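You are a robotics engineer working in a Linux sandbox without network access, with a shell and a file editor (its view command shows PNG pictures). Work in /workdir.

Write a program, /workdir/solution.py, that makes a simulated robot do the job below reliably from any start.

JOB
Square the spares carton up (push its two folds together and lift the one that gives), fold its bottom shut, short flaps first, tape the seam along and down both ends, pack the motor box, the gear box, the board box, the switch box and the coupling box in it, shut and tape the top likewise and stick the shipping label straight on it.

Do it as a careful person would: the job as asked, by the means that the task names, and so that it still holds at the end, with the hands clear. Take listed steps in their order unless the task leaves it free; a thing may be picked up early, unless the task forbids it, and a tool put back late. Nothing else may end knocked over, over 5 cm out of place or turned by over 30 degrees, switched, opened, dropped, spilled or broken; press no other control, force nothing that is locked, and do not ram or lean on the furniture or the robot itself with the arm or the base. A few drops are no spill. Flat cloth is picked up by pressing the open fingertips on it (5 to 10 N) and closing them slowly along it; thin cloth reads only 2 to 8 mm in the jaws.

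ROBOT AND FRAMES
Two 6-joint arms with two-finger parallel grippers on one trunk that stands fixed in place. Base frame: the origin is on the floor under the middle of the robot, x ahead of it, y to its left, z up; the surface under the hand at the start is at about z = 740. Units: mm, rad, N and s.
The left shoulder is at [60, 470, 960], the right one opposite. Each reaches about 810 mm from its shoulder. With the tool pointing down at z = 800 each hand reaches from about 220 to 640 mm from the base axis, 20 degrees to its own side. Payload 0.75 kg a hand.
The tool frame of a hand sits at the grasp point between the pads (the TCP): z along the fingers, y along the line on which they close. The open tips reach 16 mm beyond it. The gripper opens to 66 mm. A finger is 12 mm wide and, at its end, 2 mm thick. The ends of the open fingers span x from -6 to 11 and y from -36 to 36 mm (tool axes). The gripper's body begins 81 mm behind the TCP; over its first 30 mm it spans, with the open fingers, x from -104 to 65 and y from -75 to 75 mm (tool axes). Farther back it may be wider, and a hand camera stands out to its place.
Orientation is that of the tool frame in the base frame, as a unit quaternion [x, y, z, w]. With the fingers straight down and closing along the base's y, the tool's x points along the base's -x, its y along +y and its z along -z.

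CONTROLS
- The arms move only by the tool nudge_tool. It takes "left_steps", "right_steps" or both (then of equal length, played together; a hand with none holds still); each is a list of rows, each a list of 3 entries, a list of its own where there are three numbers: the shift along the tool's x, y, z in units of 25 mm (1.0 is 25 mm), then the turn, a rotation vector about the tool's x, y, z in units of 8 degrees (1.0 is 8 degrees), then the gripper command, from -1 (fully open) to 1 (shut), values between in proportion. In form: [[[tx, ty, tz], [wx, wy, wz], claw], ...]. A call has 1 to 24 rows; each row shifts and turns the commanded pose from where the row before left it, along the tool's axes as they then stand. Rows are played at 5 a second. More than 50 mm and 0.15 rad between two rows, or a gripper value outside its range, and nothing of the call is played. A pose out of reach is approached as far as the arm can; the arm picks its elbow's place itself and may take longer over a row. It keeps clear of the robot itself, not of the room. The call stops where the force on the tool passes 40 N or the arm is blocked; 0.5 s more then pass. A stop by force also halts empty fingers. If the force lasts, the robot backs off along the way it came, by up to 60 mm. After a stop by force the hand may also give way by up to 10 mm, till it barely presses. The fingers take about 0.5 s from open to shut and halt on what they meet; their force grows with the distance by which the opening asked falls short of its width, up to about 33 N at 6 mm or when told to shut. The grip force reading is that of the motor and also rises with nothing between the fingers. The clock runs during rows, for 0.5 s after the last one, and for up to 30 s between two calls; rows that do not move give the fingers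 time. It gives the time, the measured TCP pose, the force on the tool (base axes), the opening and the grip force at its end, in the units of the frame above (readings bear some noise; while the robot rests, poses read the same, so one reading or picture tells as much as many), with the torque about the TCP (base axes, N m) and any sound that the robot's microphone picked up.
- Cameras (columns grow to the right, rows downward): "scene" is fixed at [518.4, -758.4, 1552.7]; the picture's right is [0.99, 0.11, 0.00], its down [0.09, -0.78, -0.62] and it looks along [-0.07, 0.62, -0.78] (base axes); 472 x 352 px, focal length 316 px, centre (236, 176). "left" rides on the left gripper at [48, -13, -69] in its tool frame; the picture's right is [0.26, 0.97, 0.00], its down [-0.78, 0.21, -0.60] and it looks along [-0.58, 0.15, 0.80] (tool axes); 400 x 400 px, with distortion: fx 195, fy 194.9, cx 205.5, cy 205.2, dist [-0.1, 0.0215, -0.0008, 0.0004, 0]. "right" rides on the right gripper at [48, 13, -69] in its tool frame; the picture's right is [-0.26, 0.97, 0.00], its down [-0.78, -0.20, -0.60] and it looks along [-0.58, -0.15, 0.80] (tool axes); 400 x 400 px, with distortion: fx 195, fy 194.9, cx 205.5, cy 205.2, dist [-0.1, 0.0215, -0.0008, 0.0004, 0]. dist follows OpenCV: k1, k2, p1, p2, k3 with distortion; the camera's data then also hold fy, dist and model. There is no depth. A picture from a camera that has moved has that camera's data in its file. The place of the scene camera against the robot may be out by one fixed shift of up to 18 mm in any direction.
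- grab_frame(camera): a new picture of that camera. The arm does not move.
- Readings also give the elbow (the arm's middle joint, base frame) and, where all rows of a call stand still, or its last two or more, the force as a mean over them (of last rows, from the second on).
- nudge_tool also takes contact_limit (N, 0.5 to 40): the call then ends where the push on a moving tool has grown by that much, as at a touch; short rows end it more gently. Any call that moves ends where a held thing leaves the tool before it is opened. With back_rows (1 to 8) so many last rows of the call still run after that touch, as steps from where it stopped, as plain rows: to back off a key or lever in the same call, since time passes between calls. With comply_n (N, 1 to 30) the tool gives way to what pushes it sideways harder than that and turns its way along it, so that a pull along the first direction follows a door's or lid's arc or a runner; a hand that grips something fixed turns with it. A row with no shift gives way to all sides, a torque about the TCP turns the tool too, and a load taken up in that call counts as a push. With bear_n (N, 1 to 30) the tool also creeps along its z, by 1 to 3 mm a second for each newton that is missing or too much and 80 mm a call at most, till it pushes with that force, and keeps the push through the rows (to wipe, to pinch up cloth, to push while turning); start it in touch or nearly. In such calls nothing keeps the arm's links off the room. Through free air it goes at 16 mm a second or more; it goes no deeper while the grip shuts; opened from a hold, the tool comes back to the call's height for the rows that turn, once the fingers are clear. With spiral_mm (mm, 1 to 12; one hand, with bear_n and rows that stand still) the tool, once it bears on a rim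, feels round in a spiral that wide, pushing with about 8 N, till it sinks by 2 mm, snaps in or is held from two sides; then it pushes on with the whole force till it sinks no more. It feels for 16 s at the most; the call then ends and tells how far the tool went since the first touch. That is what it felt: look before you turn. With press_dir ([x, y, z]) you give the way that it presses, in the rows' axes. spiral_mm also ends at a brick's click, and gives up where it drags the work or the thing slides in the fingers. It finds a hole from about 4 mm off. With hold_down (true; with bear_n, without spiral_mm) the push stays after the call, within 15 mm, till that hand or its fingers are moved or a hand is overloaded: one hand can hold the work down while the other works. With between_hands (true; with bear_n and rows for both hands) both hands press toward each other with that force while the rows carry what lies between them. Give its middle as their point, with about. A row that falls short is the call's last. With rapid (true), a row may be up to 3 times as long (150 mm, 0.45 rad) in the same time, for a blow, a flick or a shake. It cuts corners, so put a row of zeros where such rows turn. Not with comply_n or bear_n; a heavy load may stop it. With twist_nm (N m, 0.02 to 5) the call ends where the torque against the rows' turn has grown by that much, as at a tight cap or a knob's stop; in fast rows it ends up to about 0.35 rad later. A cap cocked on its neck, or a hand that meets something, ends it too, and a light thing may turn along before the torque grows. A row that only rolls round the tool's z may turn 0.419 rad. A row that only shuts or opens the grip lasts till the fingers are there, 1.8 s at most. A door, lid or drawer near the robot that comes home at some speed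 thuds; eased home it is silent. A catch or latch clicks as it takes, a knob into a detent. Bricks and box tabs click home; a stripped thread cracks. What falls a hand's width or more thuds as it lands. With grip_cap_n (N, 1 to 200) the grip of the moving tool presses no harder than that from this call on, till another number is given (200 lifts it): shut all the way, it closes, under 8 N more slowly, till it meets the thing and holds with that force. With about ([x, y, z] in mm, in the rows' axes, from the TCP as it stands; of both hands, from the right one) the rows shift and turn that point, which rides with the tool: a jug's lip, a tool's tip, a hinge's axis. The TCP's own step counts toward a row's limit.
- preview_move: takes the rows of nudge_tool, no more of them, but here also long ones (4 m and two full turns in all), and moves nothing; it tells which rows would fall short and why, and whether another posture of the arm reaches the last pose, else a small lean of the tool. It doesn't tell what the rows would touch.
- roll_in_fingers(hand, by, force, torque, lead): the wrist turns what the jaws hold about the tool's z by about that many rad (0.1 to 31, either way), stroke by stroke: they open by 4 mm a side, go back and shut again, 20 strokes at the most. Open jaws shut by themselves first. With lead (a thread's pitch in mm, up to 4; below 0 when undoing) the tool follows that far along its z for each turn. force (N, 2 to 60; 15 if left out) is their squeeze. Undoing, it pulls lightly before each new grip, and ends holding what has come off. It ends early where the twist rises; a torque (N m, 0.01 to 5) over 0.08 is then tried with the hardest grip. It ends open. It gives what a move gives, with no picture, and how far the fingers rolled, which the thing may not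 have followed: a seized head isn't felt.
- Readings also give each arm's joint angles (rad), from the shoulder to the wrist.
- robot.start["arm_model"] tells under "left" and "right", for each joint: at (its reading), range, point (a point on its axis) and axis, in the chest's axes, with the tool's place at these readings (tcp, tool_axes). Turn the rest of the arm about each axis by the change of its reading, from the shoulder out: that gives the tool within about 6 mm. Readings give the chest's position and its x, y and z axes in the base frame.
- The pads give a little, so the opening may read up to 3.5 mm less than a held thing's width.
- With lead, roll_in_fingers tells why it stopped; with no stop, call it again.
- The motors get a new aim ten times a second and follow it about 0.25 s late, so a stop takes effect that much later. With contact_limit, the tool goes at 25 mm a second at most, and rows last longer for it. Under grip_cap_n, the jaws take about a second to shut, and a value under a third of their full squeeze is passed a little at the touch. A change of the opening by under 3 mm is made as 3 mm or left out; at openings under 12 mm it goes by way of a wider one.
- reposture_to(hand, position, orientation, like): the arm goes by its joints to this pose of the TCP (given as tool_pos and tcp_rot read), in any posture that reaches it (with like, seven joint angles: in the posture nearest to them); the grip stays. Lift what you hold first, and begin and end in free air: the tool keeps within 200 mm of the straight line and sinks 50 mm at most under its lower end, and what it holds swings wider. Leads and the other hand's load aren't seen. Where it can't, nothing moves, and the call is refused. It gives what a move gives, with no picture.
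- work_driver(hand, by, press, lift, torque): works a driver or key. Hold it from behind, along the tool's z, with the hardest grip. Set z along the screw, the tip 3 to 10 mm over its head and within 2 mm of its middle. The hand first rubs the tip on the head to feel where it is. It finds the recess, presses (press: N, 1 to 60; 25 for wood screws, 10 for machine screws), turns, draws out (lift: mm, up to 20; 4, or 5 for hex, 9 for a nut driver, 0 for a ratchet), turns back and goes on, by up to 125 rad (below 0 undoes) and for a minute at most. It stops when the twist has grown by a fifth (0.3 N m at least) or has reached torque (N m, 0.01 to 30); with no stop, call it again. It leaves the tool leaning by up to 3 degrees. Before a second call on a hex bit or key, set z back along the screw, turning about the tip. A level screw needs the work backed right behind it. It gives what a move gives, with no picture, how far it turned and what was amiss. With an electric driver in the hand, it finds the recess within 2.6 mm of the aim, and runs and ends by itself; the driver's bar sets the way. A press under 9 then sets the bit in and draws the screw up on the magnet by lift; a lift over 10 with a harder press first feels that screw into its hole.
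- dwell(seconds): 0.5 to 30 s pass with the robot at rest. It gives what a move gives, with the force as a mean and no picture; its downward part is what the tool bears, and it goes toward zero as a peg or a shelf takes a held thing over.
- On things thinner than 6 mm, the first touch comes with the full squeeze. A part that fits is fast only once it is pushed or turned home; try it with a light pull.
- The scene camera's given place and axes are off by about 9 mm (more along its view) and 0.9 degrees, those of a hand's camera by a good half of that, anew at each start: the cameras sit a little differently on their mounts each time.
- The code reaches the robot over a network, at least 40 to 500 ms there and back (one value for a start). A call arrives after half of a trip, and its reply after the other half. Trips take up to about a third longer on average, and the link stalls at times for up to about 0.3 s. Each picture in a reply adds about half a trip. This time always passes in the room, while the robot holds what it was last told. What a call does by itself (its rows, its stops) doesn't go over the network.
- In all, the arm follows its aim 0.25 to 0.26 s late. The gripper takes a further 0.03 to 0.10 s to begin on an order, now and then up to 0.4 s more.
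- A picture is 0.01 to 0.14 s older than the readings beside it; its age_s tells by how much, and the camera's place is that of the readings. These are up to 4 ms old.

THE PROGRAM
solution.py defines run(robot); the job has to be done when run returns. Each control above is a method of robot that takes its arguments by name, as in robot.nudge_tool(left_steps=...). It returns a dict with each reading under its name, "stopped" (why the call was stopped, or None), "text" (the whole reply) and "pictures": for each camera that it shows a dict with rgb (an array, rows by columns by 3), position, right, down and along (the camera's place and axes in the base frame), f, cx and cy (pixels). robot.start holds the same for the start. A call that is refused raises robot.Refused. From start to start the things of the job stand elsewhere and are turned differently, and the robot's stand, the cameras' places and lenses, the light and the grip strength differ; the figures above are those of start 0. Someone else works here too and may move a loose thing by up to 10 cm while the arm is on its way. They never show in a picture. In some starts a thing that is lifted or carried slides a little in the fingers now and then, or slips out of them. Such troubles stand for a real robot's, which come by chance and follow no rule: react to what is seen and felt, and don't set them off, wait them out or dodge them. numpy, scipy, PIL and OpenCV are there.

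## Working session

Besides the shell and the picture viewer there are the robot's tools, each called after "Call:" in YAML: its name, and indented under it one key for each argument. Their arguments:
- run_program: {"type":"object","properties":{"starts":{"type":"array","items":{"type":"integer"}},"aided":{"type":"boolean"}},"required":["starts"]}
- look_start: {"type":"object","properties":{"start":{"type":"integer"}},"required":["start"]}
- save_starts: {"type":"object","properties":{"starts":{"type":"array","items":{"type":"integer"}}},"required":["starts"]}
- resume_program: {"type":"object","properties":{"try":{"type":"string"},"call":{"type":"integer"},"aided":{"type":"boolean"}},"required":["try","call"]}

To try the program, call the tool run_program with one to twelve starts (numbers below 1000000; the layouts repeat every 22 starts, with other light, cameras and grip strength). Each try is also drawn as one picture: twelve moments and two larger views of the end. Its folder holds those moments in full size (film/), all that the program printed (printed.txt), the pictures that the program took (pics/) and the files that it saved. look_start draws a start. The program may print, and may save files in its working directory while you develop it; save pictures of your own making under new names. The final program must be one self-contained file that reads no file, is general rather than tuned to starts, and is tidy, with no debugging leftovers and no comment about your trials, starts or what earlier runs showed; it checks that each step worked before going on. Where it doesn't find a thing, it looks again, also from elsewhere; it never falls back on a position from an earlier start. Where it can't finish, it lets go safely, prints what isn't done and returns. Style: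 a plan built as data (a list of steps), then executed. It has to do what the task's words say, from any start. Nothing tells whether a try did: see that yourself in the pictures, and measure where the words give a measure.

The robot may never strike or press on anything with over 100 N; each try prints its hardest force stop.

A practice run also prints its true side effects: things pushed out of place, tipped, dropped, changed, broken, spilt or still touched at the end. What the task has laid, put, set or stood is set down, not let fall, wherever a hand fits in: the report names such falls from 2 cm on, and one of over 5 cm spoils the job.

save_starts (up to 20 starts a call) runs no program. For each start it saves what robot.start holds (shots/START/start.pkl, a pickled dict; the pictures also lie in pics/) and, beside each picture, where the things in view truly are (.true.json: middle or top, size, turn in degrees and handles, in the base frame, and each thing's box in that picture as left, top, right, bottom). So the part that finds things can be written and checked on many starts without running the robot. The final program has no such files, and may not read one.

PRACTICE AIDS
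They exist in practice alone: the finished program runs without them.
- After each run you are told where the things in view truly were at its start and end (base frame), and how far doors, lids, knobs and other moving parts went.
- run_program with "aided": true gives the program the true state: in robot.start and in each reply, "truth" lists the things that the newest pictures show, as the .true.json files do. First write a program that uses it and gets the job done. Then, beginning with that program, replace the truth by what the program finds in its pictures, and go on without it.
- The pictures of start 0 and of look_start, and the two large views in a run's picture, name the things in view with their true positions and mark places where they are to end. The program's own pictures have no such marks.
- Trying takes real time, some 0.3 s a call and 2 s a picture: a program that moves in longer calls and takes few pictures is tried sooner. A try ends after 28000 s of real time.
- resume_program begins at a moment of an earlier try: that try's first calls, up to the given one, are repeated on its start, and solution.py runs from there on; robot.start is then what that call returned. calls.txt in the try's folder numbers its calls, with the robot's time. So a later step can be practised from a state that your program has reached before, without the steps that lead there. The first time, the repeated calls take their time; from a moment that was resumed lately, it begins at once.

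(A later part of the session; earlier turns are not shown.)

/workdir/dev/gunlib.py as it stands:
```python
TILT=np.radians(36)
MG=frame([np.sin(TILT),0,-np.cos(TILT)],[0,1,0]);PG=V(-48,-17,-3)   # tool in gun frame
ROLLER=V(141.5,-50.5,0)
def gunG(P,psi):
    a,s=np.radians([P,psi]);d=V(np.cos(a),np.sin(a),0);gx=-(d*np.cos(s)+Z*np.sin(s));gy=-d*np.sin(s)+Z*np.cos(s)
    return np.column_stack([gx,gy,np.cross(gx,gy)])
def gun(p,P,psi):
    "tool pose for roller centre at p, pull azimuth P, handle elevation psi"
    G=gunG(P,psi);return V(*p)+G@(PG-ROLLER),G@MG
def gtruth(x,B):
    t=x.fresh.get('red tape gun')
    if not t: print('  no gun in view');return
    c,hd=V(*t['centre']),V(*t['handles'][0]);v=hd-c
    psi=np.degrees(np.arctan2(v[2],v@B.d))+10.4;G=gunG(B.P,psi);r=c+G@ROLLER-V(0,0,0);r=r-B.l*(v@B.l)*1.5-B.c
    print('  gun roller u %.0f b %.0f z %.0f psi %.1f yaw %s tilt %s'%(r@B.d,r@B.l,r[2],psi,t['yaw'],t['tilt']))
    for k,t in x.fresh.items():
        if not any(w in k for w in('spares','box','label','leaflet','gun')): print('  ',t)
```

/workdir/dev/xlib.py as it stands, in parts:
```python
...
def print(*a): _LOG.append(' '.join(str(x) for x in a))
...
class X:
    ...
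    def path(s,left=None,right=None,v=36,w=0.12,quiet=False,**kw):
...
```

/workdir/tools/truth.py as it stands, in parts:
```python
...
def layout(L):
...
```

```bash
cd /workdir; for e in e14 e17 e18 e20 e22; do echo "=== $e"; sed -n '/^def main/,$p' dev/$e.py; done; echo === 023; sed -n '/^STATE/,$p' runs/023_start1/solution.py | cut -c1-300; echo === 022;  sed -n '/^STATE/,$p' runs/022_start1/solution.py | cut -c1-300
```

```text
=== e14
def main(x):
    c=V(500,-125,742);u=V(0,-1,0);v=V(1,0,0)
    MR=x.cmd['right'][1];lo=lambda p,M:tip(p,M,2)
    def arc(a,lead=0): t=np.radians(a);return lo(c+u*(120+170*np.cos(t)-lead+6)+Z*(170*np.sin(t)-6)-v*10,MR)
    for a in(105,115,125):
        x.go('right',arc(a,3),MR,v=10);x.pic('scene',f's{a}');x.carton(a)
    x.path(right=[(arc(a),MR) for a in(115,105,92)],v=10);x.pic('scene','s92');x.carton(92)
    stand(x,V(470,-120,740),140)
    x.grip('left',-.3);x.pic('scene','rel');x.carton('rel')
=== e17
def main(x):
    standup(x,V(465,-135,740),125);x.pic('scene');x.carton();x.mark('held');B=lbox(x);d,l=B.d,B.l;h='right'
    def F(a,b,ll,r=68,ld=-10):
        u,z=B.arc(a,r);return B.hand(-u,b,z,ld,ll,d,1)
    st=[F(-25,62,-22),F(0,62,-22),F(15,62,-22),F(30,62,-22),F(45,55,-22),F(60,45,-20),F(75,25,-12),F(90,0,-3,62,-5),F(110,0,0,55,0),F(130,0,0,50,0),F(150,0,0,45,0),F(170,0,0,45,0)]
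    p,M,g=st[0];x.enter(h,[(p+Z*50,M)]+st,g=g);x.go(h,p,M)
    for i,s in enumerate(st[1:]):
        x.go(h,*s,v=8);x.pic('scene',f's{i}');x.carton(i)
        if i==6: x.mark('f90')
    for i,s in enumerate(st[-2:3:-1]):
        x.go(h,*s,v=12);x.pic('scene');x.carton('back')
    x.mark('f')
=== e18
def main(x):
    x.rel('left',[0,0,-10],v=5);x.pic('scene');x.carton();B=lbox(x);d,l=B.d,B.l;h='right'
    t=x.seen['spares carton right bottom flap'];f=V(*t['pivot']);print(f,B.at(-120,0,184))
    st=[B.pinch('F',a,20,-17,-1,1,dz=dz) for a,dz in((0,-4),(0,-16),(10,-18),(22,-18),(35,-16),(50,-14))]
    p,M,g=B.pinch('F',0,20,-17,-1,-1);p=p+(f-B.at(-120,0,184))*V(1,1,0)
    x.enter(h,[(p-M[:,2]*50,M)]+st,g=-1);x.go(h,p,M,v=15);x.grip(h,1);x.pic('scene');x.carton('pinched')
    for i,s in enumerate(st):
        x.go(h,*s,v=6,w=.06);x.pic('scene',f's{i}');x.carton(i)
    x.mark('f50')
    x.grip(h,0);x.rel(h,-x.cmd[h][1][:,2]*30+Z*40,v=15);x.pic('scene');x.carton('rel');x.mark('frel')
    def F(a,b,ll,r=68,ld=-10):
        u,z=B.arc(a,r);return B.hand(-u,b,z,ld,ll,d,1)
    st=[F(10,20,-15),F(30,20,-15),F(50,20,-15),F(70,10,-10),F(90,0,-3,62,-5),F(110,0,0,55,0),F(130,0,0,50,0),F(150,0,0,45,0),F(170,0,0,45,0)]
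    p,M,g=st[0];x.enter(h,[(p+Z*40,M)]+st,g=g);x.go(h,p,M)
    for i,s in enumerate(st[1:]):
        x.go(h,*s,v=8);x.pic('scene',f't{i}');x.carton(i)
        if i==3: x.mark('f90')
    for i,s in enumerate(st[-2:0:-1]):
        x.go(h,*s,v=12);x.pic('scene');x.carton('back')
    x.mark('f')
=== e20
def main(x):
    x.grip('left',-.5,quiet=True);x.rel('left',-x.cmd['left'][1][:,2]*70);x.rel('left',[0,130,0]);x.pic('scene');x.carton();B=Box(x);d,l=B.d,B.l;h='right'
    st=[B.pinch('N',a,0,-14,-1,1,dz=dz) for a,dz in((0,0),(0,-10),(22,-10),(50,-8))]
    p,M,g=st[0];x.rel(h,[0,0,60])
    x.enter(h,[(p-M[:,2]*45,M)]+st,g=-1);x.go(h,p,M,v=15);x.grip(h,1)
    x.path(right=st[1:],v=6,w=.06);x.pic('scene');x.carton(50)
    U=[B.upper('N',a,t,0,-14,-1,gap) for a,t,gap in ((55,50,12),(65,45,24),(80,35,36),(95,25,44),(110,15,44))]
    for i,s in enumerate(U):
        x.go(h,*s,v=6,w=.06);x.pic('scene',f'u{i}');x.carton(i)
    up=B.upper('N',45,15,0,-14,-1,44,r=70)
    for i in range(3):
        x.path(right=[U[3],up],v=12);x.pic('scene');x.carton('rel')
        if i==2: break
        x.path(right=U[3:],v=8)
        if i==1: x.r.dwell(seconds=20);x.n+=1
        x.pic('scene');x.carton('again')
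    x.rel(h,[0,0,30]);x.mark('n60');B=Box(x)
    S=lambda z,gap:B.straddle('N',3,z,gap,-15,-1)
    x.go(h,*S(85,66));x.go(h,*S(40,66),v=12)
    for z,gap in((0,66),(-30,66),(-48,66),(-48,46),(-48,28)):
        x.path(right=[S(z,gap)]*(1 if gap==66 else 3),v=8);x.pic('scene',f'v{z}_{gap}');x.carton((z,gap))
    x.path(right=[S(-48,66)]*3+[S(-20,66),S(20,66),S(90,66)],v=12);x.pic('scene','w');x.carton('rel');x.mark('n')
=== e22
def main(x):
    x.pic('scene');B=Box(x);d,l=B.d,B.l;h='right'
    S=lambda z,gap:B.straddle('F',3,z,gap,-15,-1)
    x.go(h,*S(110,66));x.go(h,*S(40,66),v=12);x.learn(h)
    x.path(right=[S(0,66),S(-48,66)],v=8);x.path(right=[S(-48,46)]*2+[S(-48,30)]*3,v=8);x.pic('scene');x.carton('sq')
    x.r.dwell(seconds=5);x.n+=1
    x.path(right=[S(-48,66)]*3+[S(-20,66),S(20,66),S(110,66)],v=12);x.pic('scene');x.carton('rel');B=Box(x)
    R=lambda z:B.hand(-60,-35,z,-20,-35,-d,1)
    x.go(h,R(330)[0]-l*60-d*40,R(330)[1],1);x.bias[h]*=0;x.mark('short')
    longflap(x,B,'R');B=Box(x)
    x.go(h,*R(260));x.go(h,*R(200),v=15);x.go(h,*R(180),v=6);x.rel('left',[0,0,120]);x.pic('scene');x.carton('r');B=Box(x);x.mark('r')
    longflap(x,B,'L');x.rel(h,[0,0,80]);x.pic('scene','z');x.carton();x.mark('l')
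=== 023
STATE=json.loads('{"n": 17, "g": {"left": 1.0, "right": 1.0}, "mem": {}, "nom": {"left": [[469.6693596686765, -20.293711654915143, 781.2242932539011], [-0.006420607110545624, 0.9342536311675779, -0.3555448600341065, 0.02677276522615607]], "right": [[496.7176276345584, -364.63087851341186, 813.821494
def main(x):
    c=V(493,-121,740);u=V(0,-1,0);v=V(1,0,0)
    ML=frame(toward(-90,40),-u);MR=x.cmd['right'][1];lo=lambda p,M:tip(p,M,2)
    def arc(a,lead): t=np.radians(a);return lo(c+u*(120+170*np.cos(t)-lead+5)+Z*(170*np.sin(t)-5)-v*10,MR)
    L=lambda k:(tip(c-u*(121-k)-Z-v*k*1.2,ML),ML)
    x.path(right=[(arc(25,25),MR),(arc(35,15),MR),(arc(50,8),MR)],left=[L(10),L(5),L(3)],v=8);x.pic('scene','s50');x.carton(50)
    x.path(right=[(arc(60,5),MR),(arc(70,3),MR),(arc(80,3),MR),(arc(90,3),MR)],v=8);x.pic('scene','s90');x.carton(90)
    x.mark('90')
    x.rel('right',[0,-40,0],v=8);x.pic('scene','s90r');x.carton('rel')
    x.path(right=[(arc(90,3),MR),(arc(100,3),MR)],v=8);x.pic('scene','s100');x.carton(100)
    x.rel('right',[0,-60,0],v=8);x.pic('scene','s100r');x.carton('rel')
    x.r.dwell(seconds=10);x.n+=1;x.pic('scene');x.carton('rel')
    x.mark('sq')
=== 022
STATE=None
def main(x):
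    c=V(490,-125,740);u=V(0,-1,0);v=V(1,0,0)
    ML=frame(toward(-90,50),-u)
    MR=frame(toward(-90,86),-u)
    l=c-u*135;r=c+u*305-v*10;lo=lambda p,M:tip(p,M,2)
    x.path(left=[(tip(l+Z*100,ML),ML,1)],right=[(lo(r+Z*100,MR),MR,1)])
    x.path(left=[(tip(l+Z*15,ML),ML,1)],right=[(lo(r+Z*15,MR),MR,1)],v=20)
    x.path(left=[(tip(l-Z*1,ML),ML,1)],right=[(lo(r+Z*3,MR),MR,1)],v=3)
    x.mark('down')
    for k in range(3):
        l=c-u*(119-k*7)-v*(k+1)*8;r=c+u*(280-k*14)-v*10
        if x.path(left=[(tip(l-Z,ML),ML,1)],right=[(lo(r+Z*3,MR),MR,1)],v=3):break
        x.pic('scene',f's{k}');x.carton(k)
    for k in range(4):
        if x.rel('right',[0,0,10],v=4):break
        x.pic('scene',f't{k}');x.carton(k)
```

```bash
cd /workdir; for e in e23 e24 e27 e28 e31; do echo "=== $e"; sed -n '/^def main/,$p' dev/$e.py; done; cat dev/geo.py; cat tools/k.py; cat tools/m.py; cat tools/cam.py
```

```text
=== e23
def main(x):
    x.pic('scene');B=Box(x);d,l=B.d,B.l;h='right'
    x.go('left',*B.side(70,0,178,-20,38,-1,-1),v=5)
    G=Rz(np.radians(10));c=V(524,-546,769)
    p,M=c+G@PG,G@MG
    x.go(h,x.cmd[h][0]+V(-30,-200,20),None,-1);x.bias[h]*=0
    x.enter(h,[(p+Z*100,M),(p,M)]);x.go(h,p+Z*40);x.go(h,p,v=10);x.grip(h,1)
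    x.go(h,p+Z*120,v=10);x.go(h,V(480,-480,1100),v=25);x.pic('scene','s1');x.carton()
    T=lambda u,z,psi:gun(B.at(u,0,z),B.P,psi)
    x.repost(h,*T(-165,250,62),True);x.learn(h);x.go(h,*T(-165,250,62));x.pic('scene','s2');gtruth(x,B);x.carton();x.mark('up')
    x.go(h,*T(-160,145,68),v=15);x.pic('scene','s3');gtruth(x,B);x.carton();x.mark('far')
=== e24
def main(x):
    x.pic('scene');B=Box(x);d,l=B.d,B.l;h='right'
    T=lambda u,z,psi:gun(B.at(u,0,z),B.P,psi)
    x.qw[h]=ik(h,V(480,-480,1100),Rz(np.radians(10))@MG)[0];q1=ik(h,*T(-165,250,62),True)[0]
    x.jpath(h,[[-.1,-.1,1.7,1.5,.35,0]]);x.repost(h,*fk(h,V(-.1,-.1,1.7,1.6,-.35,0))[:2],True)
    x.jpath(h,[[-.1,-.1,1.5,2.5,-.6,0],q1])
    x.learn(h);x.go(h,*T(-165,250,62));x.pic('scene','s2');gtruth(x,B);x.carton();x.mark('up')
    x.go(h,*T(-160,145,68),v=15);x.pic('scene','s3');gtruth(x,B);x.carton();x.mark('far')
=== e27
def main(x):
    x.pic('scene');B=Box(x);d,l=B.d,B.l;h='right'
    T=lambda u,z,psi:gun(B.at(u,-15,z),B.P,psi)
    x.go('left',*B.side(70,0,168,-20,38,-1,-1),v=5)
    for i,s in enumerate(((-138,135,73),(-126,135,74),(-120,135,74),(-114,135,74),(-108,135,74),(-108,160,73),(-112,182,70),(-105,182,64),(-90,178,60),(-50,178,58))):
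        x.go(h,*T(*s),v=6);x.pic('scene',f's{i}');gtruth(x,B);print('   c',x.fresh['spares carton']['centre']);x.mark(f's{i}')
=== e28
def main(x):
    x.pic('scene');B=Box(x);d,l=B.d,B.l;h='right'
    T=lambda u,z,psi,b=-20:gun(B.at(u,b,z),B.P,psi)
    x.go('left',*B.side(80,0,225,-20,38,-1,-1),v=10);x.pic('scene');x.carton()
    x.go('left',*B.edge(70,62,225,-35,38));x.go('left',*B.edge(70,62,170,-35,38),v=8);x.mark('side')
    for i,s in enumerate(((30,178,50),(100,178,40),(122,176,32),(122,160,30,-15),(118,135,28,-12),(118,108,28,-12),(118,108,38,-12),(118,108,48,-12),(122,108,58,-12),(160,108,50,-12))):
        x.go(h,*T(*s),v=8);x.pic('scene',f's{i}');gtruth(x,B);x.carton();x.mark(f's{i}')
    x.go(h,*T(170,260,40));x.go('left',*view('left',B.at(124,0,150),250,B.d+B.l*.5+Z*.3));x.pic('left','n');x.pic('scene','z')
=== e31
def main(x):
    x.pic('scene');B=Box(x);d,l=B.d,B.l;h='right'
    T=lambda u,z,psi,b=-20:gun(B.at(u,b,z)+gunG(B.P,psi)@V(13,6,0),B.P,psi)
    for i,s in enumerate(((118,185,28,-18),(124,188,22,-14),(126,182,16,-12),(116,178,14,-10),(110,170,14,-10),(110,150,14,-10),(110,120,14,-10))):
        x.go(h,*T(*s),v=8);x.pic('scene',f'a{i}');gtruth(x,B);x.carton()
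    x.mark('down')
    for i,s in enumerate(((112,120,26,-10),(112,120,34,-10),(112,120,42,-10),(112,120,50,-10),(118,120,58,-10),(170,120,55,-10),(170,200,60,-10))):
        x.go(h,*T(*s),v=8);x.pic('scene',f's{i}');gtruth(x,B)
    x.go(h,*T(160,240,55));x.go(h,*T(-40,260,60));x.rel('left',[-20,60,60])
    p,M=view('left',B.at(124,0,170),200,B.d+B.l*.5+Z*.3);x.enter('left',[(p,M)],g=-1);x.pic('left','n');x.pic('scene','z')
def hand_balls(h,g):
    "spheres (x,y,z,r) in tool axes; g: gripper command"
    half=16.5*(1-g);B=[];c=-13 if h=='left' else 13
    for s in(-1,1):
        for z in(13,4,-6,-18,-32,-46,-62):
            f=min(1,(16-z)/64);t=1+10*f;w=(6+22*f if z>-55 else 19)
            for xx in np.linspace(-max(0,w-t),max(0,w-t),3): B.append((xx+1,s*(half+6*f+t),z,t+1))
    B+=[(x,y,-91,15) for x in(-7,7) for y in np.linspace(-63,63,7)]
    B+=[(-8,0,z,28) for z in(-122,-150)]+[(0,0,-180,26),(0,0,-200,28)]
    B+=[(-45,0,-115,20),(-62,0,-110,21),(-82,0,-107,27),(30,c,-84,9),(49,c,-75,14)]
    return np.array(B)
def arm_balls(h,p,M,g):
    B=hand_balls(h,g);P=np.c_[p+B[:,:3]@M.T,B[:,3]]
    _,_,e,w=fk(h,ik(h,p,M)[0])
    return np.r_[P,[[*(w+(e-w)*t),r] for t,r in((.12,36),(.25,38),(.38,30),(.5,26),(.62,26),(.75,30),(.88,36),(1,40))],[[*(e+(SH[h]-e)*t),36] for t in(.2,.4,.6,.8)]]
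def gap(A,B): return (np.linalg.norm(A[:,None,:3]-B[None,:,:3],axis=2)-A[:,None,3]-B[None,:,3]).min()
def boxgap(A,o,K,half):
    q=np.abs((A[:,:3]-o)@K)-half
    return np.linalg.norm(np.maximum(q,0),axis=1)+np.minimum(q.max(1),0)-A[:,3]
def plates(c,d,l,top,N=0,F=0,L=0,R=0):
    "standing carton; top = height of the long creases"
    out={'body':(c+Z*(top-4)/2,np.column_stack([d,l,Z]),V(124,89,(top-4)/2))}
    for n,a,o,e,w,z in(('N',N,d,122,83,top-4),('F',F,-d,122,83,top-4),('L',L,l,87,120,top),('R',R,-l,87,120,top)):
        a=np.radians(a);t=Z*np.cos(a)-o*np.sin(a);s=np.cross(Z,o)
        out[n]=(c+o*e+Z*z+t*43,np.column_stack([t,s,np.cross(t,s)]),V(43,w,2))
    return out
def check(tag,Lp,Rp,pl):
    A={h:arm_balls(h,*s) for h,s in(('left',Lp),('right',Rp)) if s}
    t=f'{str(tag):8s}'+(f' hands {gap(*A.values()):4.0f}' if len(A)==2 else '')
    for h,s in(('left',Lp),('right',Rp)):
        if s:
            q,dd=ik(h,*s[:2]);t+=f' | {h[0]} d{dd:4.0f} q3-5 {np.round(q[3:],1).tolist()} low {(A[h][:,2]-A[h][:,3]).min():.0f} '+' '.join(f'{n}{v:.0f}' for n,b in pl.items() for v in[boxgap(A[h],*b).min()] if v<15)
    print(t)
def gun_balls(p,P,psi):
    G=gunG(P,psi);B=[(141.5,-50.5,z,12) for z in(-14,0,14)]+[(38+40*np.cos(a),7.5+40*np.sin(a),z,15) for a in np.arange(0,6.2,.52) for z in(-12,12)]
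    B+=[(x,-17,0,16) for x in np.linspace(-140,-30,7)]+[(x,y,z,10) for x,y in((128,-22),(110,-35),(110,-10)) for z in(-18,18)]
    B=np.array(B,float);return np.c_[p+(B[:,:3]-ROLLER)@G.T,B[:,3]]
exec(open('/workdir/dev/xlib.py').read().split('class Stop')[0]);exec(open('/workdir/dev/xlib.py').read().split('class Stop')[1].join(['class Stop','']).replace('def print','def _p'))
import builtins;print=builtins.print
exec(open('/workdir/dev/gunlib.py').read())
def show(h,p,M): print(h,np.round(p),[np.round(ik(h,p,M,f)[0],2).tolist() for f in(0,1)],round(ik(h,p,M)[1]))
exec(open('/workdir/dev/geo.py').read())
exec(open('/workdir/dev/cl.py').read())
#!/usr/bin/env python3
# usage: m.py out cols scale files...   (append :r to rotate 180, :x0,y0,x1,y1 to crop)
import sys;sys.path.insert(0,'/workdir/tools')
from mont import *
import os
ims=[]
for f in sys.argv[4:]:
    p=f.split(':');im=np.array(Image.open(p[0]).convert('RGB'))
    for o in p[1:]:
        if o=='r':im=im[::-1,::-1].copy()
        else:
            a,b,c,d=map(int,o.split(','));im=im[b:d,a:c].copy()
    s=float(sys.argv[3])
    if s!=1: im=cv2.resize(im,None,fx=s,fy=s,interpolation=cv2.INTER_CUBIC if s>1 else cv2.INTER_AREA)
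    cv2.putText(im,os.path.basename(p[0])[:-4],(3,12),0,0.4,(255,255,0),1)
    ims.append(im)
Image.fromarray(mont(ims,int(sys.argv[2]))).save('/workdir/v/'+sys.argv[1]+'.png')
import json,numpy as np,cv2,pickle
from PIL import Image
def load(path):
    path=path.replace('.png','').replace('.json','')
    d=json.load(open(path+'.json'));d['rgb']=np.array(Image.open(path+'.png').convert('RGB'));return d
def RC(c):
    R=np.array([c['right'],c['down'],c['along']],float);u,_,v=np.linalg.svd(R);return u@v,np.array(c['position'],float)
def proj(c,P):
    R,C=RC(c);X=(np.asarray(P,float)-C)@R.T;x=X[...,0]/X[...,2];y=X[...,1]/X[...,2]
    if c.get('dist') is not None:
        k1,k2,p1,p2,k3=c['dist'];r2=x*x+y*y;f=1+k1*r2+k2*r2**2+k3*r2**3
        x,y=x*f+2*p1*x*y+p2*(r2+2*x*x),y*f+p1*(r2+2*y*y)+2*p2*x*y
    o=np.stack([x*c['f']+c['cx'],y*c.get('fy',c['f'])+c['cy']],-1);o[X[...,2]<=0]=-1e4
    return o
def ray(c,uv):
    R,C=RC(c);K=np.array([[c['f'],0,c['cx']],[0,c.get('fy',c['f']),c['cy']],[0,0,1.]])
    n=cv2.undistortPointsIter(np.array(uv,float).reshape(-1,1,2),K,np.array(c.get('dist',[0]*5),float),None,None,(3,50,1e-9))[:,0]
    d=np.c_[n,np.ones(len(n))]@R;return C,d/np.linalg.norm(d,axis=1,keepdims=True)
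def onz(c,uv,z):
    C,d=ray(c,uv);return C+d*((z-C[2])/d[:,2])[:,None]
def rect(c,o,ex,ey,x0,x1,y0,y1,s=3,grid=10):
    xs=np.arange(x0,x1,1/s);ys=np.arange(y1,y0,-1/s);Xg,Yg=np.meshgrid(xs,ys)
    P=np.array(o)+Xg[...,None]*np.array(ex)+Yg[...,None]*np.array(ey);uv=proj(c,P).astype(np.float32)
    im=cv2.remap(c['rgb'],uv[...,0]-.5,uv[...,1]-.5,cv2.INTER_CUBIC)
    if grid:
        ov=im.copy()
        for x in range(int(np.ceil(x0/grid))*grid,int(x1),grid):
            cv2.line(ov,(int((x-x0)*s),0),(int((x-x0)*s),im.shape[0]),(255,255,255) if x%(5*grid) else (255,255,0),1)
        for y in range(int(np.ceil(y0/grid))*grid,int(y1),grid):
            cv2.line(ov,(0,int((y1-y)*s)),(im.shape[1],int((y1-y)*s)),(255,255,255) if y%(5*grid) else (255,255,0),1)
        im=cv2.addWeighted(im,.8,ov,.2,0)
        for x in range(int(np.ceil(x0/grid/5))*grid*5,int(x1),grid*5): cv2.putText(im,str(x),(int((x-x0)*s)+2,12),0,.4,(255,255,0),1)
        for y in range(int(np.ceil(y0/grid/5))*grid*5,int(y1),grid*5): cv2.putText(im,str(y),(2,int((y1-y)*s)-2),0,.4,(255,255,0),1)
    return im
```

View /workdir/start0/pics/000_scene.png

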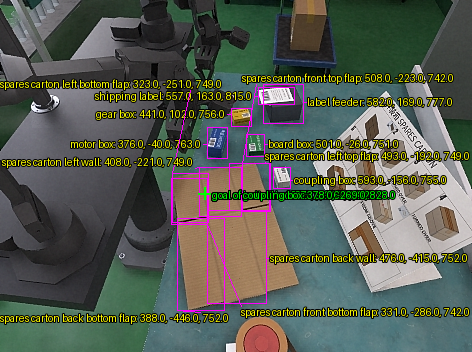

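```bash
cd /workdir; cat tools/pnp.py; cat tools/kfit.py; cat tools/truth.py; cat dev/stand.py; grep -n "def standup" -A28 dev/e17.py; grep -n "def longflap" -A22 dev/e22.py; python3 tools/m.py out 5 0.8 $(for i in $(seq 0 21); do echo shots/$i/pics/000_scene.png; done)
```

```text
import sys;sys.path[:0]=['dev','tools']
import builtins,json,pickle,glob
from xlib import *
from cam import *;from mont import mont
from scipy.optimize import least_squares
from scipy.ndimage import map_coordinates,gaussian_filter1d
print=builtins.print
def segs(c0,yaw,eye):
    u=V(np.cos(yaw),np.sin(yaw),0);v=V(-u[1],u[0],0);P=lambda a,b,z:c0+u*a+v*b+V(0,0,z)
    e=eye-c0;eu,ev=e@u,e@v;S=[]
    for s in(1,-1):
        if ev*s>140:
            S+=[(P(-110,s*137,0),P(110,s*137,0),v*s,0),(P(130,s*133,1.5),P(280,s*133,6.5),v*s,0)]
        else: S+=[(P(-60,s*133,9.3),P(40,s*133,12.7),v*s,0),(P(60,s*137,13.5),P(280,s*137,13.5),v*s,0)]
        if eu<290: S.append((P(287,s*60,13.5),P(287,s*128,13.5),u,0))
        if eu>-120: S.append((P(-117,s*60,7.5),P(-117,s*128,7.5),-u,0))
        else: S.append((P(-117,s*60,0),P(-117,s*128,0),-u,0))
        S.append((P(50,s*58,13),P(50,s*125,13),u,1))
    return S
def moved(c,a):
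    R,C=RC(c);R2=R@Rot.from_rotvec(a[3:]).as_matrix().T;d=dict(c);d['right'],d['down'],d['along']=R2;d['position']=C+a[:3];return d
def fit(c,c0,yaw):
    im=c['rgb'].astype(float);L=im.sum(2);f=(im[...,0]-im[...,2])/(L+30);f=im[...,0]-im[...,2]
    a=np.zeros(6);S=segs(c0,yaw,V(*c['position']))
    P=np.concatenate([np.linspace(s[0],s[1],int(np.linalg.norm(s[1]-s[0])/6)) for s in S]);N=np.concatenate([[s[2]]*int(np.linalg.norm(s[1]-s[0])/6) for s in S]);K=np.concatenate([[s[3]]*int(np.linalg.norm(s[1]-s[0])/6) for s in S]);T=np.cross(N,[0,0,1.])
    for rng in(28,14,7,4,4):
        d=moved(c,a);uv=proj(d,P);t=proj(d,P+T)-uv;n=np.c_[-t[:,1],t[:,0]];n/=np.linalg.norm(n,axis=1,keepdims=True)+1e-9;n*=np.sign(((proj(d,P+N)-uv)*n).sum(1))[:,None]
        s=np.arange(-rng-4,rng+4.01,.25);X=uv[:,None]+s[None,:,None]*n[:,None]-.5
        F=map_coordinates(f,[X[...,1],X[...,0]],order=1,cval=np.nan);B=map_coordinates(L,[X[...,1],X[...,0]],order=1,cval=np.nan)
        g=np.where(K[:,None]==0,-gaussian_filter1d(F,3,order=1),gaussian_filter1d(F,5,order=2)*5);g[:,:16]=0;g[:,-16:]=0;g=np.nan_to_num(g)
        i=g.argmax(1).clip(16,len(s)-17);r=np.arange(len(i))
        ok=(g[r,i]>1)&(F[r,i-16]>25)&np.where(K==0,(F[r,i+16]<-12)&(B[r,i+16]>150),F[r,i+16]>25)
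        den=g[r,i-1]-2*g[r,i]+g[r,i+1];Q=uv+n*(s[i]+.25*np.clip((g[r,i-1]-g[r,i+1])/2/np.minimum(den,-1e-9),-.5,.5))[:,None]
        o=least_squares(lambda a:np.r_[((proj(moved(c,a),P[ok])-Q[ok])*n[ok]).sum(1),a[:3]/30,a[3:]/.2],a,loss='cauchy',f_scale=rng/8,x_scale=[10]*3+[.03]*3);a=o.x
    e=o.fun[:-6];return a,ok.sum(),np.median(np.abs(e)),P[ok],Q[ok],n[ok]
if __name__=='__main__':
    out=[];ims=[];np.set_printoptions(precision=1)
    for f in sorted(glob.glob('runs/011_start*/c??[ab].json')):
        c=load(f);a,n,e,P,Q,N=fit(c,V(490,-125,740),-np.pi/2);h='left' if int(f[-8:-6])<7 else 'right'
        q=canon(h,c['read'][h+'_joint angles']);A=Rz(q[0])
        if 0:print(f[5:-5],h[0],n,f'{e:.2f}','dp',A.T@a[:3],'dr',np.degrees(A.T@a[3:]),'q',q)
        out.append((f,h,{k:v for k,v in c.items() if k!='rgb'},a,P,Q,N))
    pickle.dump(out,open('v/pnp.pkl','wb'))
import sys;sys.path[:0]=['dev','tools']
from pnp import *
np.set_printoptions(precision=2)
D=pickle.load(open('v/pnp.pkl','rb'))
keys=sorted({(f.split('/')[1],h) for f,h,*_ in D});R=[]
for f,h,c,a,P,Q,N in D:
    q=canon(h,c['read'][h+'_joint angles']);p,M,_,_=fk(h,q);J=jac(h,q);C=V(*c['position'])
    # information matrix of this picture
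    e0=lambda a:((proj(moved(c,a),P)-Q)*N).sum(1)
    Jp=np.array([(e0(a+d)-e0(a))/d.max() for d in np.diag([.1]*3+[1e-4]*3)]).T
    cov=np.linalg.inv(Jp.T@Jp/.6**2)+np.diag([.4]*3+[.001]*3)**2;W=np.linalg.cholesky(np.linalg.inv(cov)).T
    Jc=J.copy();Jc[:3]=J[:3]*1000+np.cross(J[3:].T,C-p).T
    Jm=np.block([[M,np.zeros((3,3))],[np.zeros((3,3)),M]])
    R.append((keys.index((f.split('/')[1],h)),Jc,Jm,grav(h,q),a,W,f))
def solve(mode):
    n=len(keys)*12+8;A=[];b=[]
    for k,Jc,Jm,g,a,W,f in R:
        X=np.zeros((6,n));X[:,k*12:k*12+6]=Jc;X[:,k*12+6:k*12+12]=Jm
        if mode>0: X[:,-8:-4]=Jc[:,1:5]*g[1:5]
        if mode>1: X[:,-4:-2]=Jc[:,3:5]*np.tanh(g[3:5]/.03)
        A.append(W@X);b.append(W@a)
    pr=np.r_[np.tile([.02]*6+[4]*3+[.007]*3,len(keys)),.005,.005,.05,.05,.02,.02,.01,.01]
    x=np.linalg.lstsq(np.vstack(A+[np.diag(1/pr)]),np.r_[np.concatenate(b),np.zeros(n)],rcond=None)[0]
    r=np.array([np.linalg.solve(w[5],bb-AA@x) for AA,bb,w in zip(A,b,R)])
    print('mode',mode,'chi',np.std(np.concatenate(b)-np.vstack(A)@x).round(2),'rms',r.std(0)*[1,1,1,57,57,57],'shared deg',np.degrees(x[-8:]))
    for k,key in enumerate(keys): print('  ',key,np.degrees(x[k*12:k*12+6]),x[k*12+6:k*12+9],np.degrees(x[k*12+9:k*12+12]))
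for m in range(3):solve(m)
import json,os,numpy as np
def layout(L):
    T={}
    for i in range(L%22,200,22):
        if not os.path.exists(f'/workdir/shots/{i}'):continue
        for c in ['scene','right','left']:
            for t in json.load(open(f'/workdir/shots/{i}/pics/000_{c}.true.json'))['things']: T[t['name']]=t
    if 'spares carton' not in T:
        t=T['spares carton inside'];a=np.radians(t['yaw']);c=np.array(t['top'][:2])+44*np.array([-np.sin(a),np.cos(a)])
        T['spares carton']=dict(centre=[round(c[0]),round(c[1]),742],yaw=t['yaw'],size=[240,101,4])
    return T
def stand(x,c,P):
    h='left'
    x.rel(h,[0,20,30],v=10);x.rel(h,[0,10,60]);x.pic('scene','a');x.carton('free')
    t=x.seen['spares carton back bottom flap']
    o=V(*t['pivot']);u=unit(V(*t['axis']));v=V(1,0,0);v=unit(v-u*(u@v));w=np.cross(u,v)
    K=np.column_stack([u,v,w]);a=np.radians(45)
    Mk=framex([np.sin(a),np.cos(a),0],[-1,0,0]);pk=V(-72,-68,0)
    def pose(o,K): return o+K@pk,K@Mk
    p,M=pose(o,K)
    P=np.radians(P);d=V(np.cos(P),np.sin(P),0);l=V(np.sin(P),-np.cos(P),0)
    K1=np.column_stack([-d,-Z,l]);o1=c+l*83+Z*188
    corners=np.array([[i*120,51+j*137,-85+k*87] for i in(-1,1) for j in(-1,1) for k in(-1,1)])
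    st=[(p-M[:,2]*70,M),(p,M)];r=rv(K1@K.T);m0=o+K@V(0,51,-85);m1=o1+K1@V(0,51,-85)
    for f in np.linspace(0,1,9):
        Kf=Rot.from_rotvec(r*f).as_matrix()@K;of=m0+(m1-m0)*f-Kf@V(0,51,-85);of[2]=740+35-(corners@Kf.T)[:,2].min();st.append(pose(of,Kf))
    st.append(pose(o1,K1))
    x.go(h,V(330,60,930),g=-1)
    x.enter(h,st,g=-1);x.go(h,p,M,v=15);x.grip(h,1);x.mark('pinched')
    x.rel('right',[0,-40,60]);x.go('right',V(300,-420,1000))
    x.path(left=st[2:7],v=20,w=.08);x.pic('scene');x.carton('air')
    x.path(left=st[7:],v=20,w=.08);x.pic('scene','st');x.carton('stood');x.mark('stood')
16:def standup(x,c,P):
17-    t=x.seen['spares carton back bottom flap']
18-    o=V(*t['pivot']);u=unit(V(*t['axis']));v=V(1,0,0);v=unit(v-u*(u@v));w=np.cross(u,v)
19-    K=np.column_stack([u,v,w]);a=np.radians(45)
20-    Mk=framex([np.sin(a),np.cos(a),0],[-1,0,0]);pk=V(-72,-68,0)
21-    def pose(o,K): return o+K@pk,K@Mk
22-    P=np.radians(P);d=V(np.cos(P),np.sin(P),0);l=V(np.sin(P),-np.cos(P),0)
23-    K1=np.column_stack([-d,-Z,l]);o1=c+l*83+Z*186-d*15
24-    corners=np.array([[i*120,51+j*137,-85+k*87] for i in(-1,1) for j in(-1,1) for k in(-1,1)])
25-    st=[];r=rv(K1@K.T);m0=o+K@V(0,51,-85);m1=o1+K1@V(0,51,-85)
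26-    for f in np.linspace(0,1,9):
27-        Kf=Rot.from_rotvec(r*f).as_matrix()@K;of=m0+(m1-m0)*f-Kf@V(0,51,-85);of[2]=740+35-(corners@Kf.T)[:,2].min();st.append(pose(of,Kf))
28-    st.append(pose(o1,K1))
29-    x.rel('right',[0,-40,60]);x.go('right',V(400,-420,1050))
30-    x.path(left=st,v=20,w=.08)
31-def lbox(x):
32-    B=Box(x);t=x.seen['spares carton back bottom flap'];B.d=-unit(V(*t['axis'])*V(1,1,0));B.d*=np.sign(B.d[1]);B.l=np.cross(B.d,Z)
33-    B.c=V(*t['pivot'])-B.l*85;B.c[2]=740;print('  box',B.c,B.d*100);return B
34-def main(x):
35-    standup(x,V(465,-135,740),125);x.pic('scene');x.carton();x.mark('held');B=lbox(x);d,l=B.d,B.l;h='right'
36-    def F(a,b,ll,r=68,ld=-10):
37-        u,z=B.arc(a,r);return B.hand(-u,b,z,ld,ll,d,1)
38-    st=[F(-25,62,-22),F(0,62,-22),F(15,62,-22),F(30,62,-22),F(45,55,-22),F(60,45,-20),F(75,25,-12),F(90,0,-3,62,-5),F(110,0,0,55,0),F(130,0,0,50,0),F(150,0,0,45,0),F(170,0,0,45,0)]
39-    p,M,g=st[0];x.enter(h,[(p+Z*50,M)]+st,g=g);x.go(h,p,M)
40-    for i,s in enumerate(st[1:]):
41-        x.go(h,*s,v=8);x.pic('scene',f's{i}');x.carton(i)
42-        if i==6: x.mark('f90')
43-    for i,s in enumerate(st[-2:3:-1]):
44-        x.go(h,*s,v=12);x.pic('scene');x.carton('back')
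35:def longflap(x,B,n):
36-    h='left'
37-    st=[B.pinch(n,a,72,45,1,1,dz=dz) for a,dz in((0,4),(0,-8),(15,-10),(30,-10),(50,-8))]
38-    U=[B.upper(n,a,t,66,45,1,gp,dz=dz) for a,t,gp,dz in((53,48,14,-4),(58,35,40,-4),(64,18,66,-4),(75,5,66,-6),(90,0,66,-10))]
39-    p,M,g=st[0];x.enter(h,[(p-M[:,2]*60,M)]+st+U,g=-1);x.go(h,p,M,v=15);x.grip(h,1)
40-    for i,s in enumerate(st[1:]+U):
41-        x.go(h,*s,v=6,w=.06);x.pic('scene',f'{n}{i}');x.carton(i)
42-def main(x):
43-    x.pic('scene');B=Box(x);d,l=B.d,B.l;h='right'
44-    S=lambda z,gap:B.straddle('F',3,z,gap,-15,-1)
45-    x.go(h,*S(110,66));x.go(h,*S(40,66),v=12);x.learn(h)
46-    x.path(right=[S(0,66),S(-48,66)],v=8);x.path(right=[S(-48,46)]*2+[S(-48,30)]*3,v=8);x.pic('scene');x.carton('sq')
47-    x.r.dwell(seconds=5);x.n+=1
48-    x.path(right=[S(-48,66)]*3+[S(-20,66),S(20,66),S(110,66)],v=12);x.pic('scene');x.carton('rel');B=Box(x)
49-    R=lambda z:B.hand(-60,-35,z,-20,-35,-d,1)
50-    x.go(h,R(330)[0]-l*60-d*40,R(330)[1],1);x.bias[h]*=0;x.mark('short')
51-    longflap(x,B,'R');B=Box(x)
52-    x.go(h,*R(260));x.go(h,*R(200),v=15);x.go(h,*R(180),v=6);x.rel('left',[0,0,120]);x.pic('scene');x.carton('r');B=Box(x);x.mark('r')
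53-    longflap(x,B,'L');x.rel(h,[0,0,80]);x.pic('scene','z');x.carton();x.mark('l')
```

View /workdir/v/out.png

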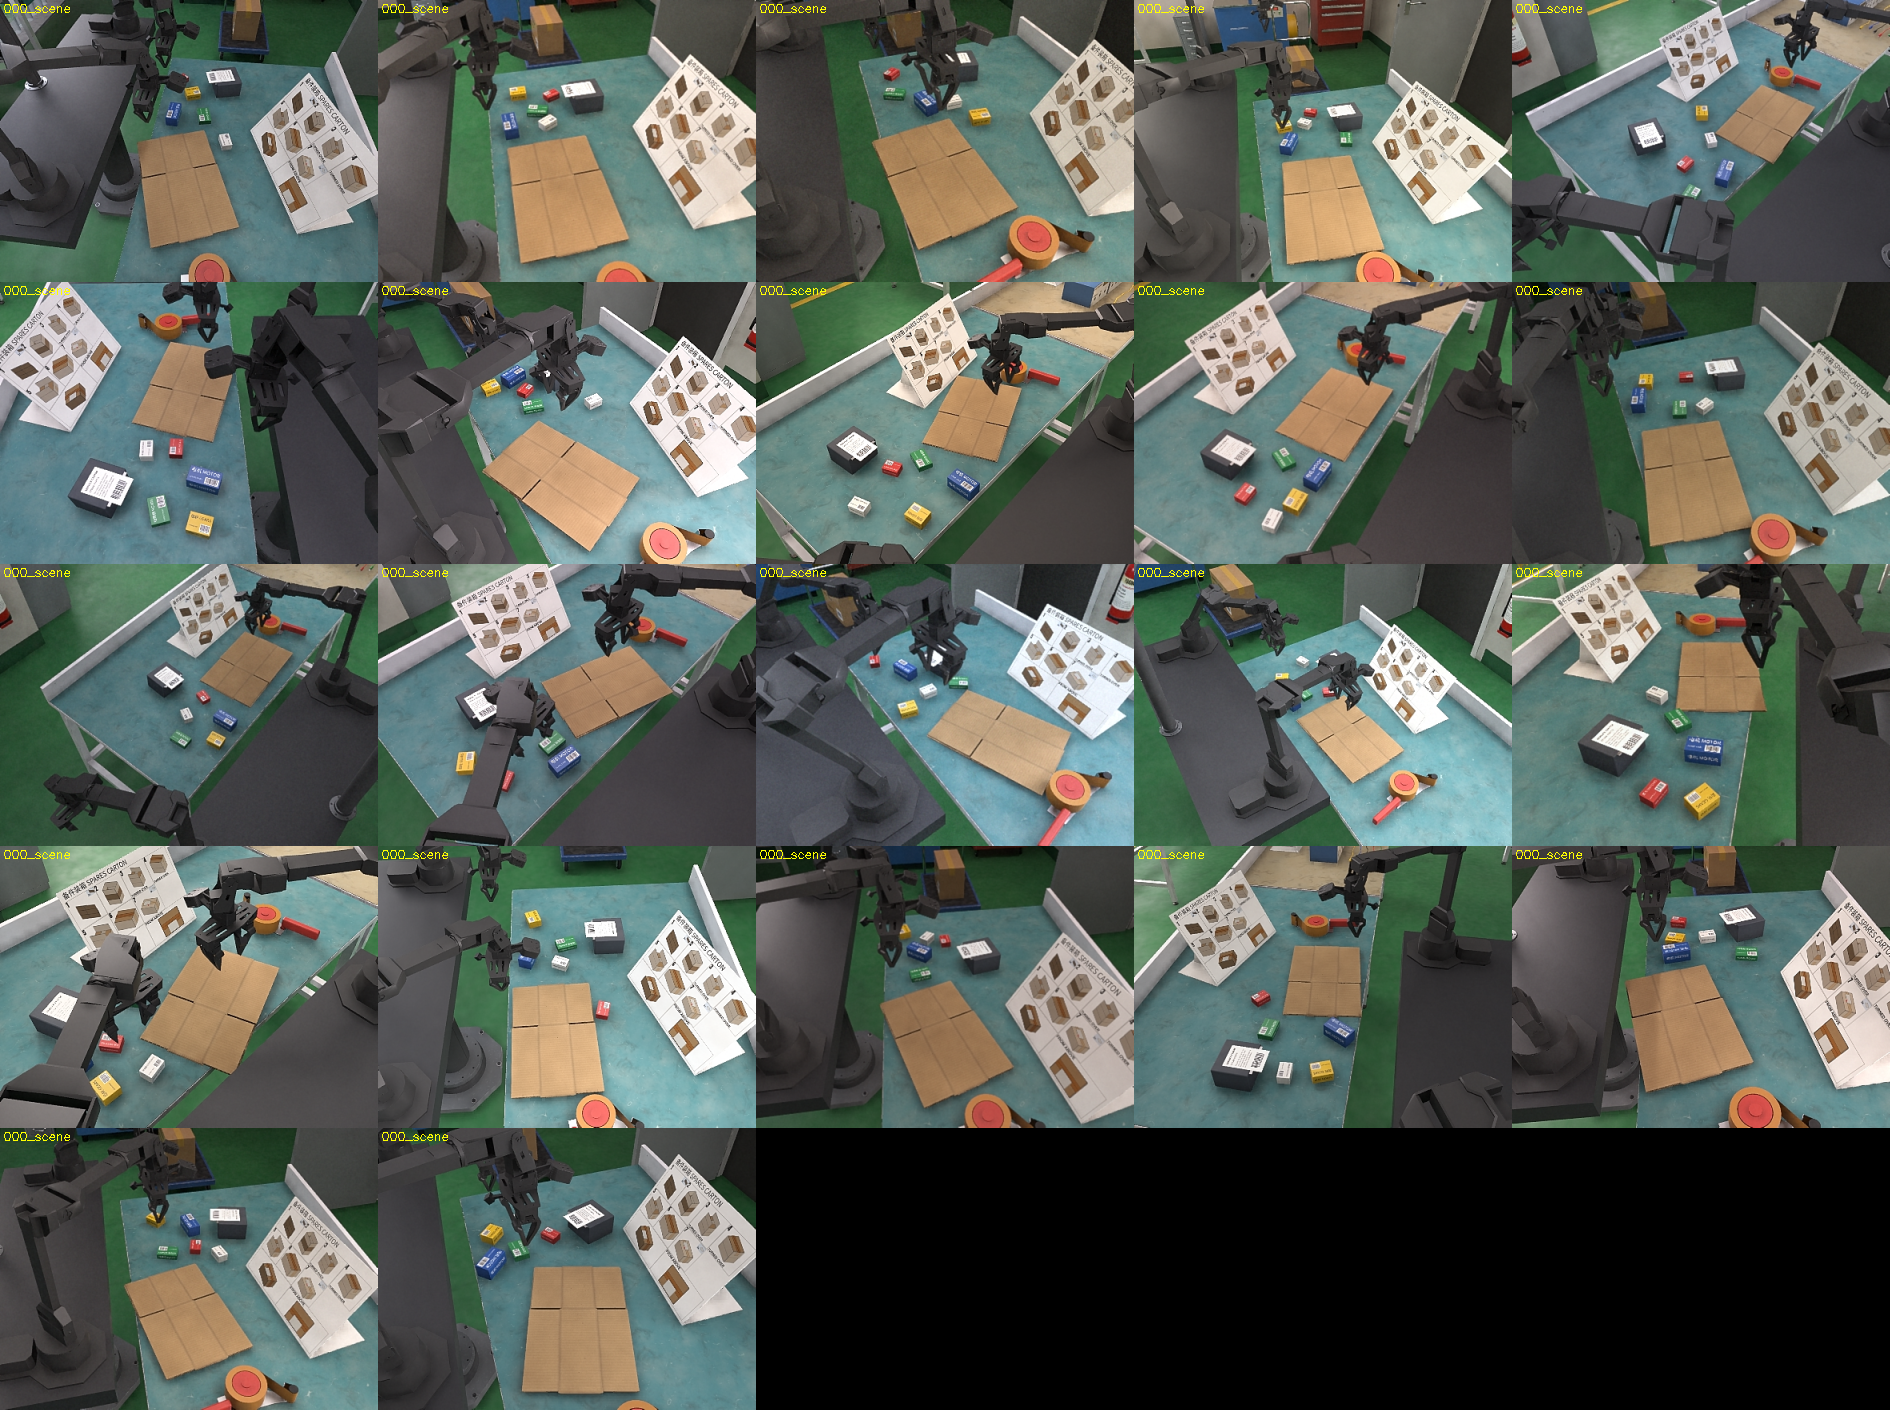

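```bash
cd /workdir; ls runs/062_start1 runs/062_start1/pics | head -30; grep -h -B1 reposture runs/0[1-6]*/calls.txt | cut -c1-110 | sort -u | head -30; cat tools/top.py; python3 - <<'E'
import sys;sys.path.insert(0,'tools')
from truth import *
for L in range(22):
    T=layout(L);f=lambda n:(lambda t:'%4d %4d %4d'%(*t.get('centre',t.get('top'))[:2],t['yaw']) if t else '   ?    ?    ?')(T.get(n))
    print('%2d'%L,'|'.join(f(n) for n in('spares carton','label feeder','red tape gun','motor box','gear box','board box','switch box','coupling box')))
print(layout(13)['red tape gun'],layout(13)['motor box'],layout(13)['shipping label'],layout(13)['label feeder'],layout(13).keys())
E
```

```text
runs/062_start1:
calls.txt
data.json
film
film.png
log.txt
pics
printed.txt
solution.py

runs/062_start1/pics:
229_scene.json
229_scene.png
230_scene.json
230_scene.png
233_scene.json
233_scene.png
236_scene.json
236_scene.png
241_scene.json
241_scene.png
244_scene.json
244_scene.png
251_scene.json
251_scene.png
254_scene.json
254_scene.png
265_scene.json
265_scene.png
268_scene.json
--
1 3.2 s reposture_to
211 267.7 s nudge_tool
212 269.3 s reposture_to
23 27.3 s grab_frame
24 31.0 s reposture_to
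25 30.5 s nudge_tool
26 33.3 s reposture_to
33 38.2 s nudge_tool
34 43.5 s reposture_to
41 57.3 s grab_frame
42 59.4 s reposture_to
48 53.1 s grab_frame
49 56.0 s reposture_to
import sys;sys.path.insert(0,'/workdir/tools')
from cam import *;from mont import *
ims=[]
for L in range(22):
    best=None
    for i in range(L,80,22):
        c=load(f'shots/{i}/pics/000_scene');sc=c['position'][1]
        if best is None or sc<best[0]: best=(sc,c,i)
    c=best[1];s=.36
    ys=np.arange(450,-850,-1/s);xs=np.arange(850,150,-1/s);Y,X=np.meshgrid(ys,xs)
    uv=proj(c,np.stack([X,Y,0*X+745],-1)).astype(np.float32);im=cv2.remap(c['rgb'],uv[...,0]-.5,uv[...,1]-.5,cv2.INTER_LINEAR)
    for y in range(-800,450,200): cv2.line(im,(int((450-y)*s),0),(int((450-y)*s),300),(255,255,0) if y==0 else (130,130,130),1)
    for x in range(200,850,200): cv2.line(im,(0,int((850-x)*s)),(500,int((850-x)*s)),(130,130,130),1)
    for y in(470,-470): cv2.circle(im,(int((450-y)*s),int((850-60)*s)),int(600*s),(255,0,0),1)
    cv2.putText(im,f'{L}',(3,14),0,.5,(255,255,0),1);ims.append(im)
Image.fromarray(mont(ims,4)).save('v/a.png')
 0  420 -255  -71| 582  169  -75|   ?    ?    ?| 376  -40  -94| 441  101   21| 501  -26  -78| 379  195   48| 593 -157  106
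 1  490 -125  -90|   ?    ?    ?|   ?    ?    ?| 375   85  -87| 424  287  179| 484  161  162| 553  245 -156| 508   78   30
 2  418 -255  -84|   ?    ?    ?|   ?    ?    ?| 485  -36  -76| 635 -163   -6| 395   72  154| 413  210 -140| 579  -52 -180
 3  459 -259  -96|   ?    ?    ?|   ?    ?    ?| 378  -41 -119| 375   94    6| 620  -61 -107| 518  181  150| 470   93  -40
 4  423 -209  -82|   ?    ?    ?|   ?    ?    ?| 366   66  -66| 658 -118  -44| 392  218  -75| 505  132   95| 521  -26  -32
 5  447 -242 -106|   ?    ?    ?|   ?    ?    ?| 378   45  163| 393  169  165| 503  129  -76| 461  -63   88| 549  -55  -88
 6  366 -274  -68| 610   64  -76|   ?    ?    ?| 464  137   17| 361  128    3| 460  -44  165| 473   48   29| 667 -140 -179
 7  500 -209  -68| 712  145  -87| 524 -596   10| 347    7 -180| 379  179    7| 525   13  158| 571  102   21| 536  269 -164
 8  490 -175  -90|   ?    ?    ?|   ?    ?    ?| 395   42  -91| 403  156   93| 524   37  -29| 547  206  -90| 425  240  100
 9  455 -124 -100|   ?    ?    ?|   ?    ?    ?| 369  158 -108| 421  263 -109| 497   68   72| 581  239  -16| 586   47 -153
10  441 -346  -88|   ?    ?    ?|   ?    ?    ?| 339  -98 -179| 313    3 -173| 432   84 -177| 493 -148  160| 488  -22  150
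11  445 -220 -108| 658   81  -98|   ?    ?    ?| 314   25  -97| 526  237  -41| 392    4   88| 401  190  117| 587  -53 -171
12  479 -377  -70| 567  -40  -78|   ?    ?    ?| 422   10  102| 318 -182  165| 559 -172  -40| 353  148 -114| 430 -146   -5
13  426 -266  -86| 608   38  -86| 424 -696   10| 311  -57  -80| 349  102  150| 392  -36   97| 497  -91  -25| 498  162  -72
14  414 -289  -78| 624   54 -103|   ?    ?    ?| 402   13 -177| 377  154   53| 502  -97  133| 488  154 -109| 595 -192  -19
15  361 -123  -69| 632  144  -68|   ?    ?    ?| 486  218  -83| 387  188   -2| 570  -48  -55| 481  101   37| 348   74  -76
16  503 -168  -89|   ?    ?    ?|   ?    ?    ?| 425   81   68| 441  279  -73| 565  140 -166| 673 -172   74| 540   42  -25
17  452 -308  -72|   ?    ?    ?|   ?    ?    ?| 441   12  -39| 382  175  -74| 436 -109   10| 555   86  -87| 481  112 -129
18  447 -268  -82|   ?    ?    ?|   ?    ?    ?| 359  -68  150| 386   90   23| 590  -50   86| 661 -188   53| 491  114   95
19  345 -236  -78|   ?    ?    ?|   ?    ?    ?| 358  -41 -172| 357   41  163| 602  -54  -10| 373  163  165| 475   55    8
20  383 -243  -78|   ?    ?    ?|   ?    ?    ?| 513  111  101| 384  185  132| 400  -26  163| 509  -17   74| 586  -76  -75
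21  520 -334 -109| 661  -61  -73|   ?    ?    ?| 305 -135 -133| 332    9 -134| 401  -92  -84| 521  -59  125| 456   71 -150
{'name': 'red tape gun', 'centre': [424.0, -696.0, 769.0], 'size': [307.0, 125.0, 58.0], 'yaw': 10.0, 'tilt': 0, 'foot_top_z': [740.0, 798.0], 'handles': [[335.0, -729.0, 769.0]]} {'name': 'motor box', 'centre': [311.0, -57.0, 763.0], 'size': [92.0, 48.0, 46.0], 'yaw': -80.0, 'tilt': 0, 'foot_top_z': [740.0, 786.0], 'box': [114, 83, 177, 121]} {'name': 'shipping label', 'centre': [582.0, 36.0, 815.0], 'size': [76.0, 114.0, 0.0], 'yaw': -86.0, 'tilt': 0, 'foot_top_z': [814.0, 816.0], 'box': [158, 221, 195, 260]} {'name': 'label feeder', 'centre': [608.0, 38.0, 777.0], 'size': [120.0, 118.0, 75.0], 'yaw': -86.0, 'tilt': 0, 'foot_top_z': [740.0, 815.0], 'box': [150, 212, 203, 266]} dict_keys(['motor box', 'spares carton inside', 'gear box', 'board box', 'switch box', 'coupling box', 'shipping label', 'spares carton back bottom flap', 'spares carton back wall', 'spares carton front bottom flap', 'spares carton left bottom flap', 'spares carton left wall', 'spares carton back top flap', 'spares carton front top flap', 'spares carton left top flap', 'red tape gun', 'spares carton', 'spares carton right bottom flap', 'spares carton right wall', 'label feeder'])
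```

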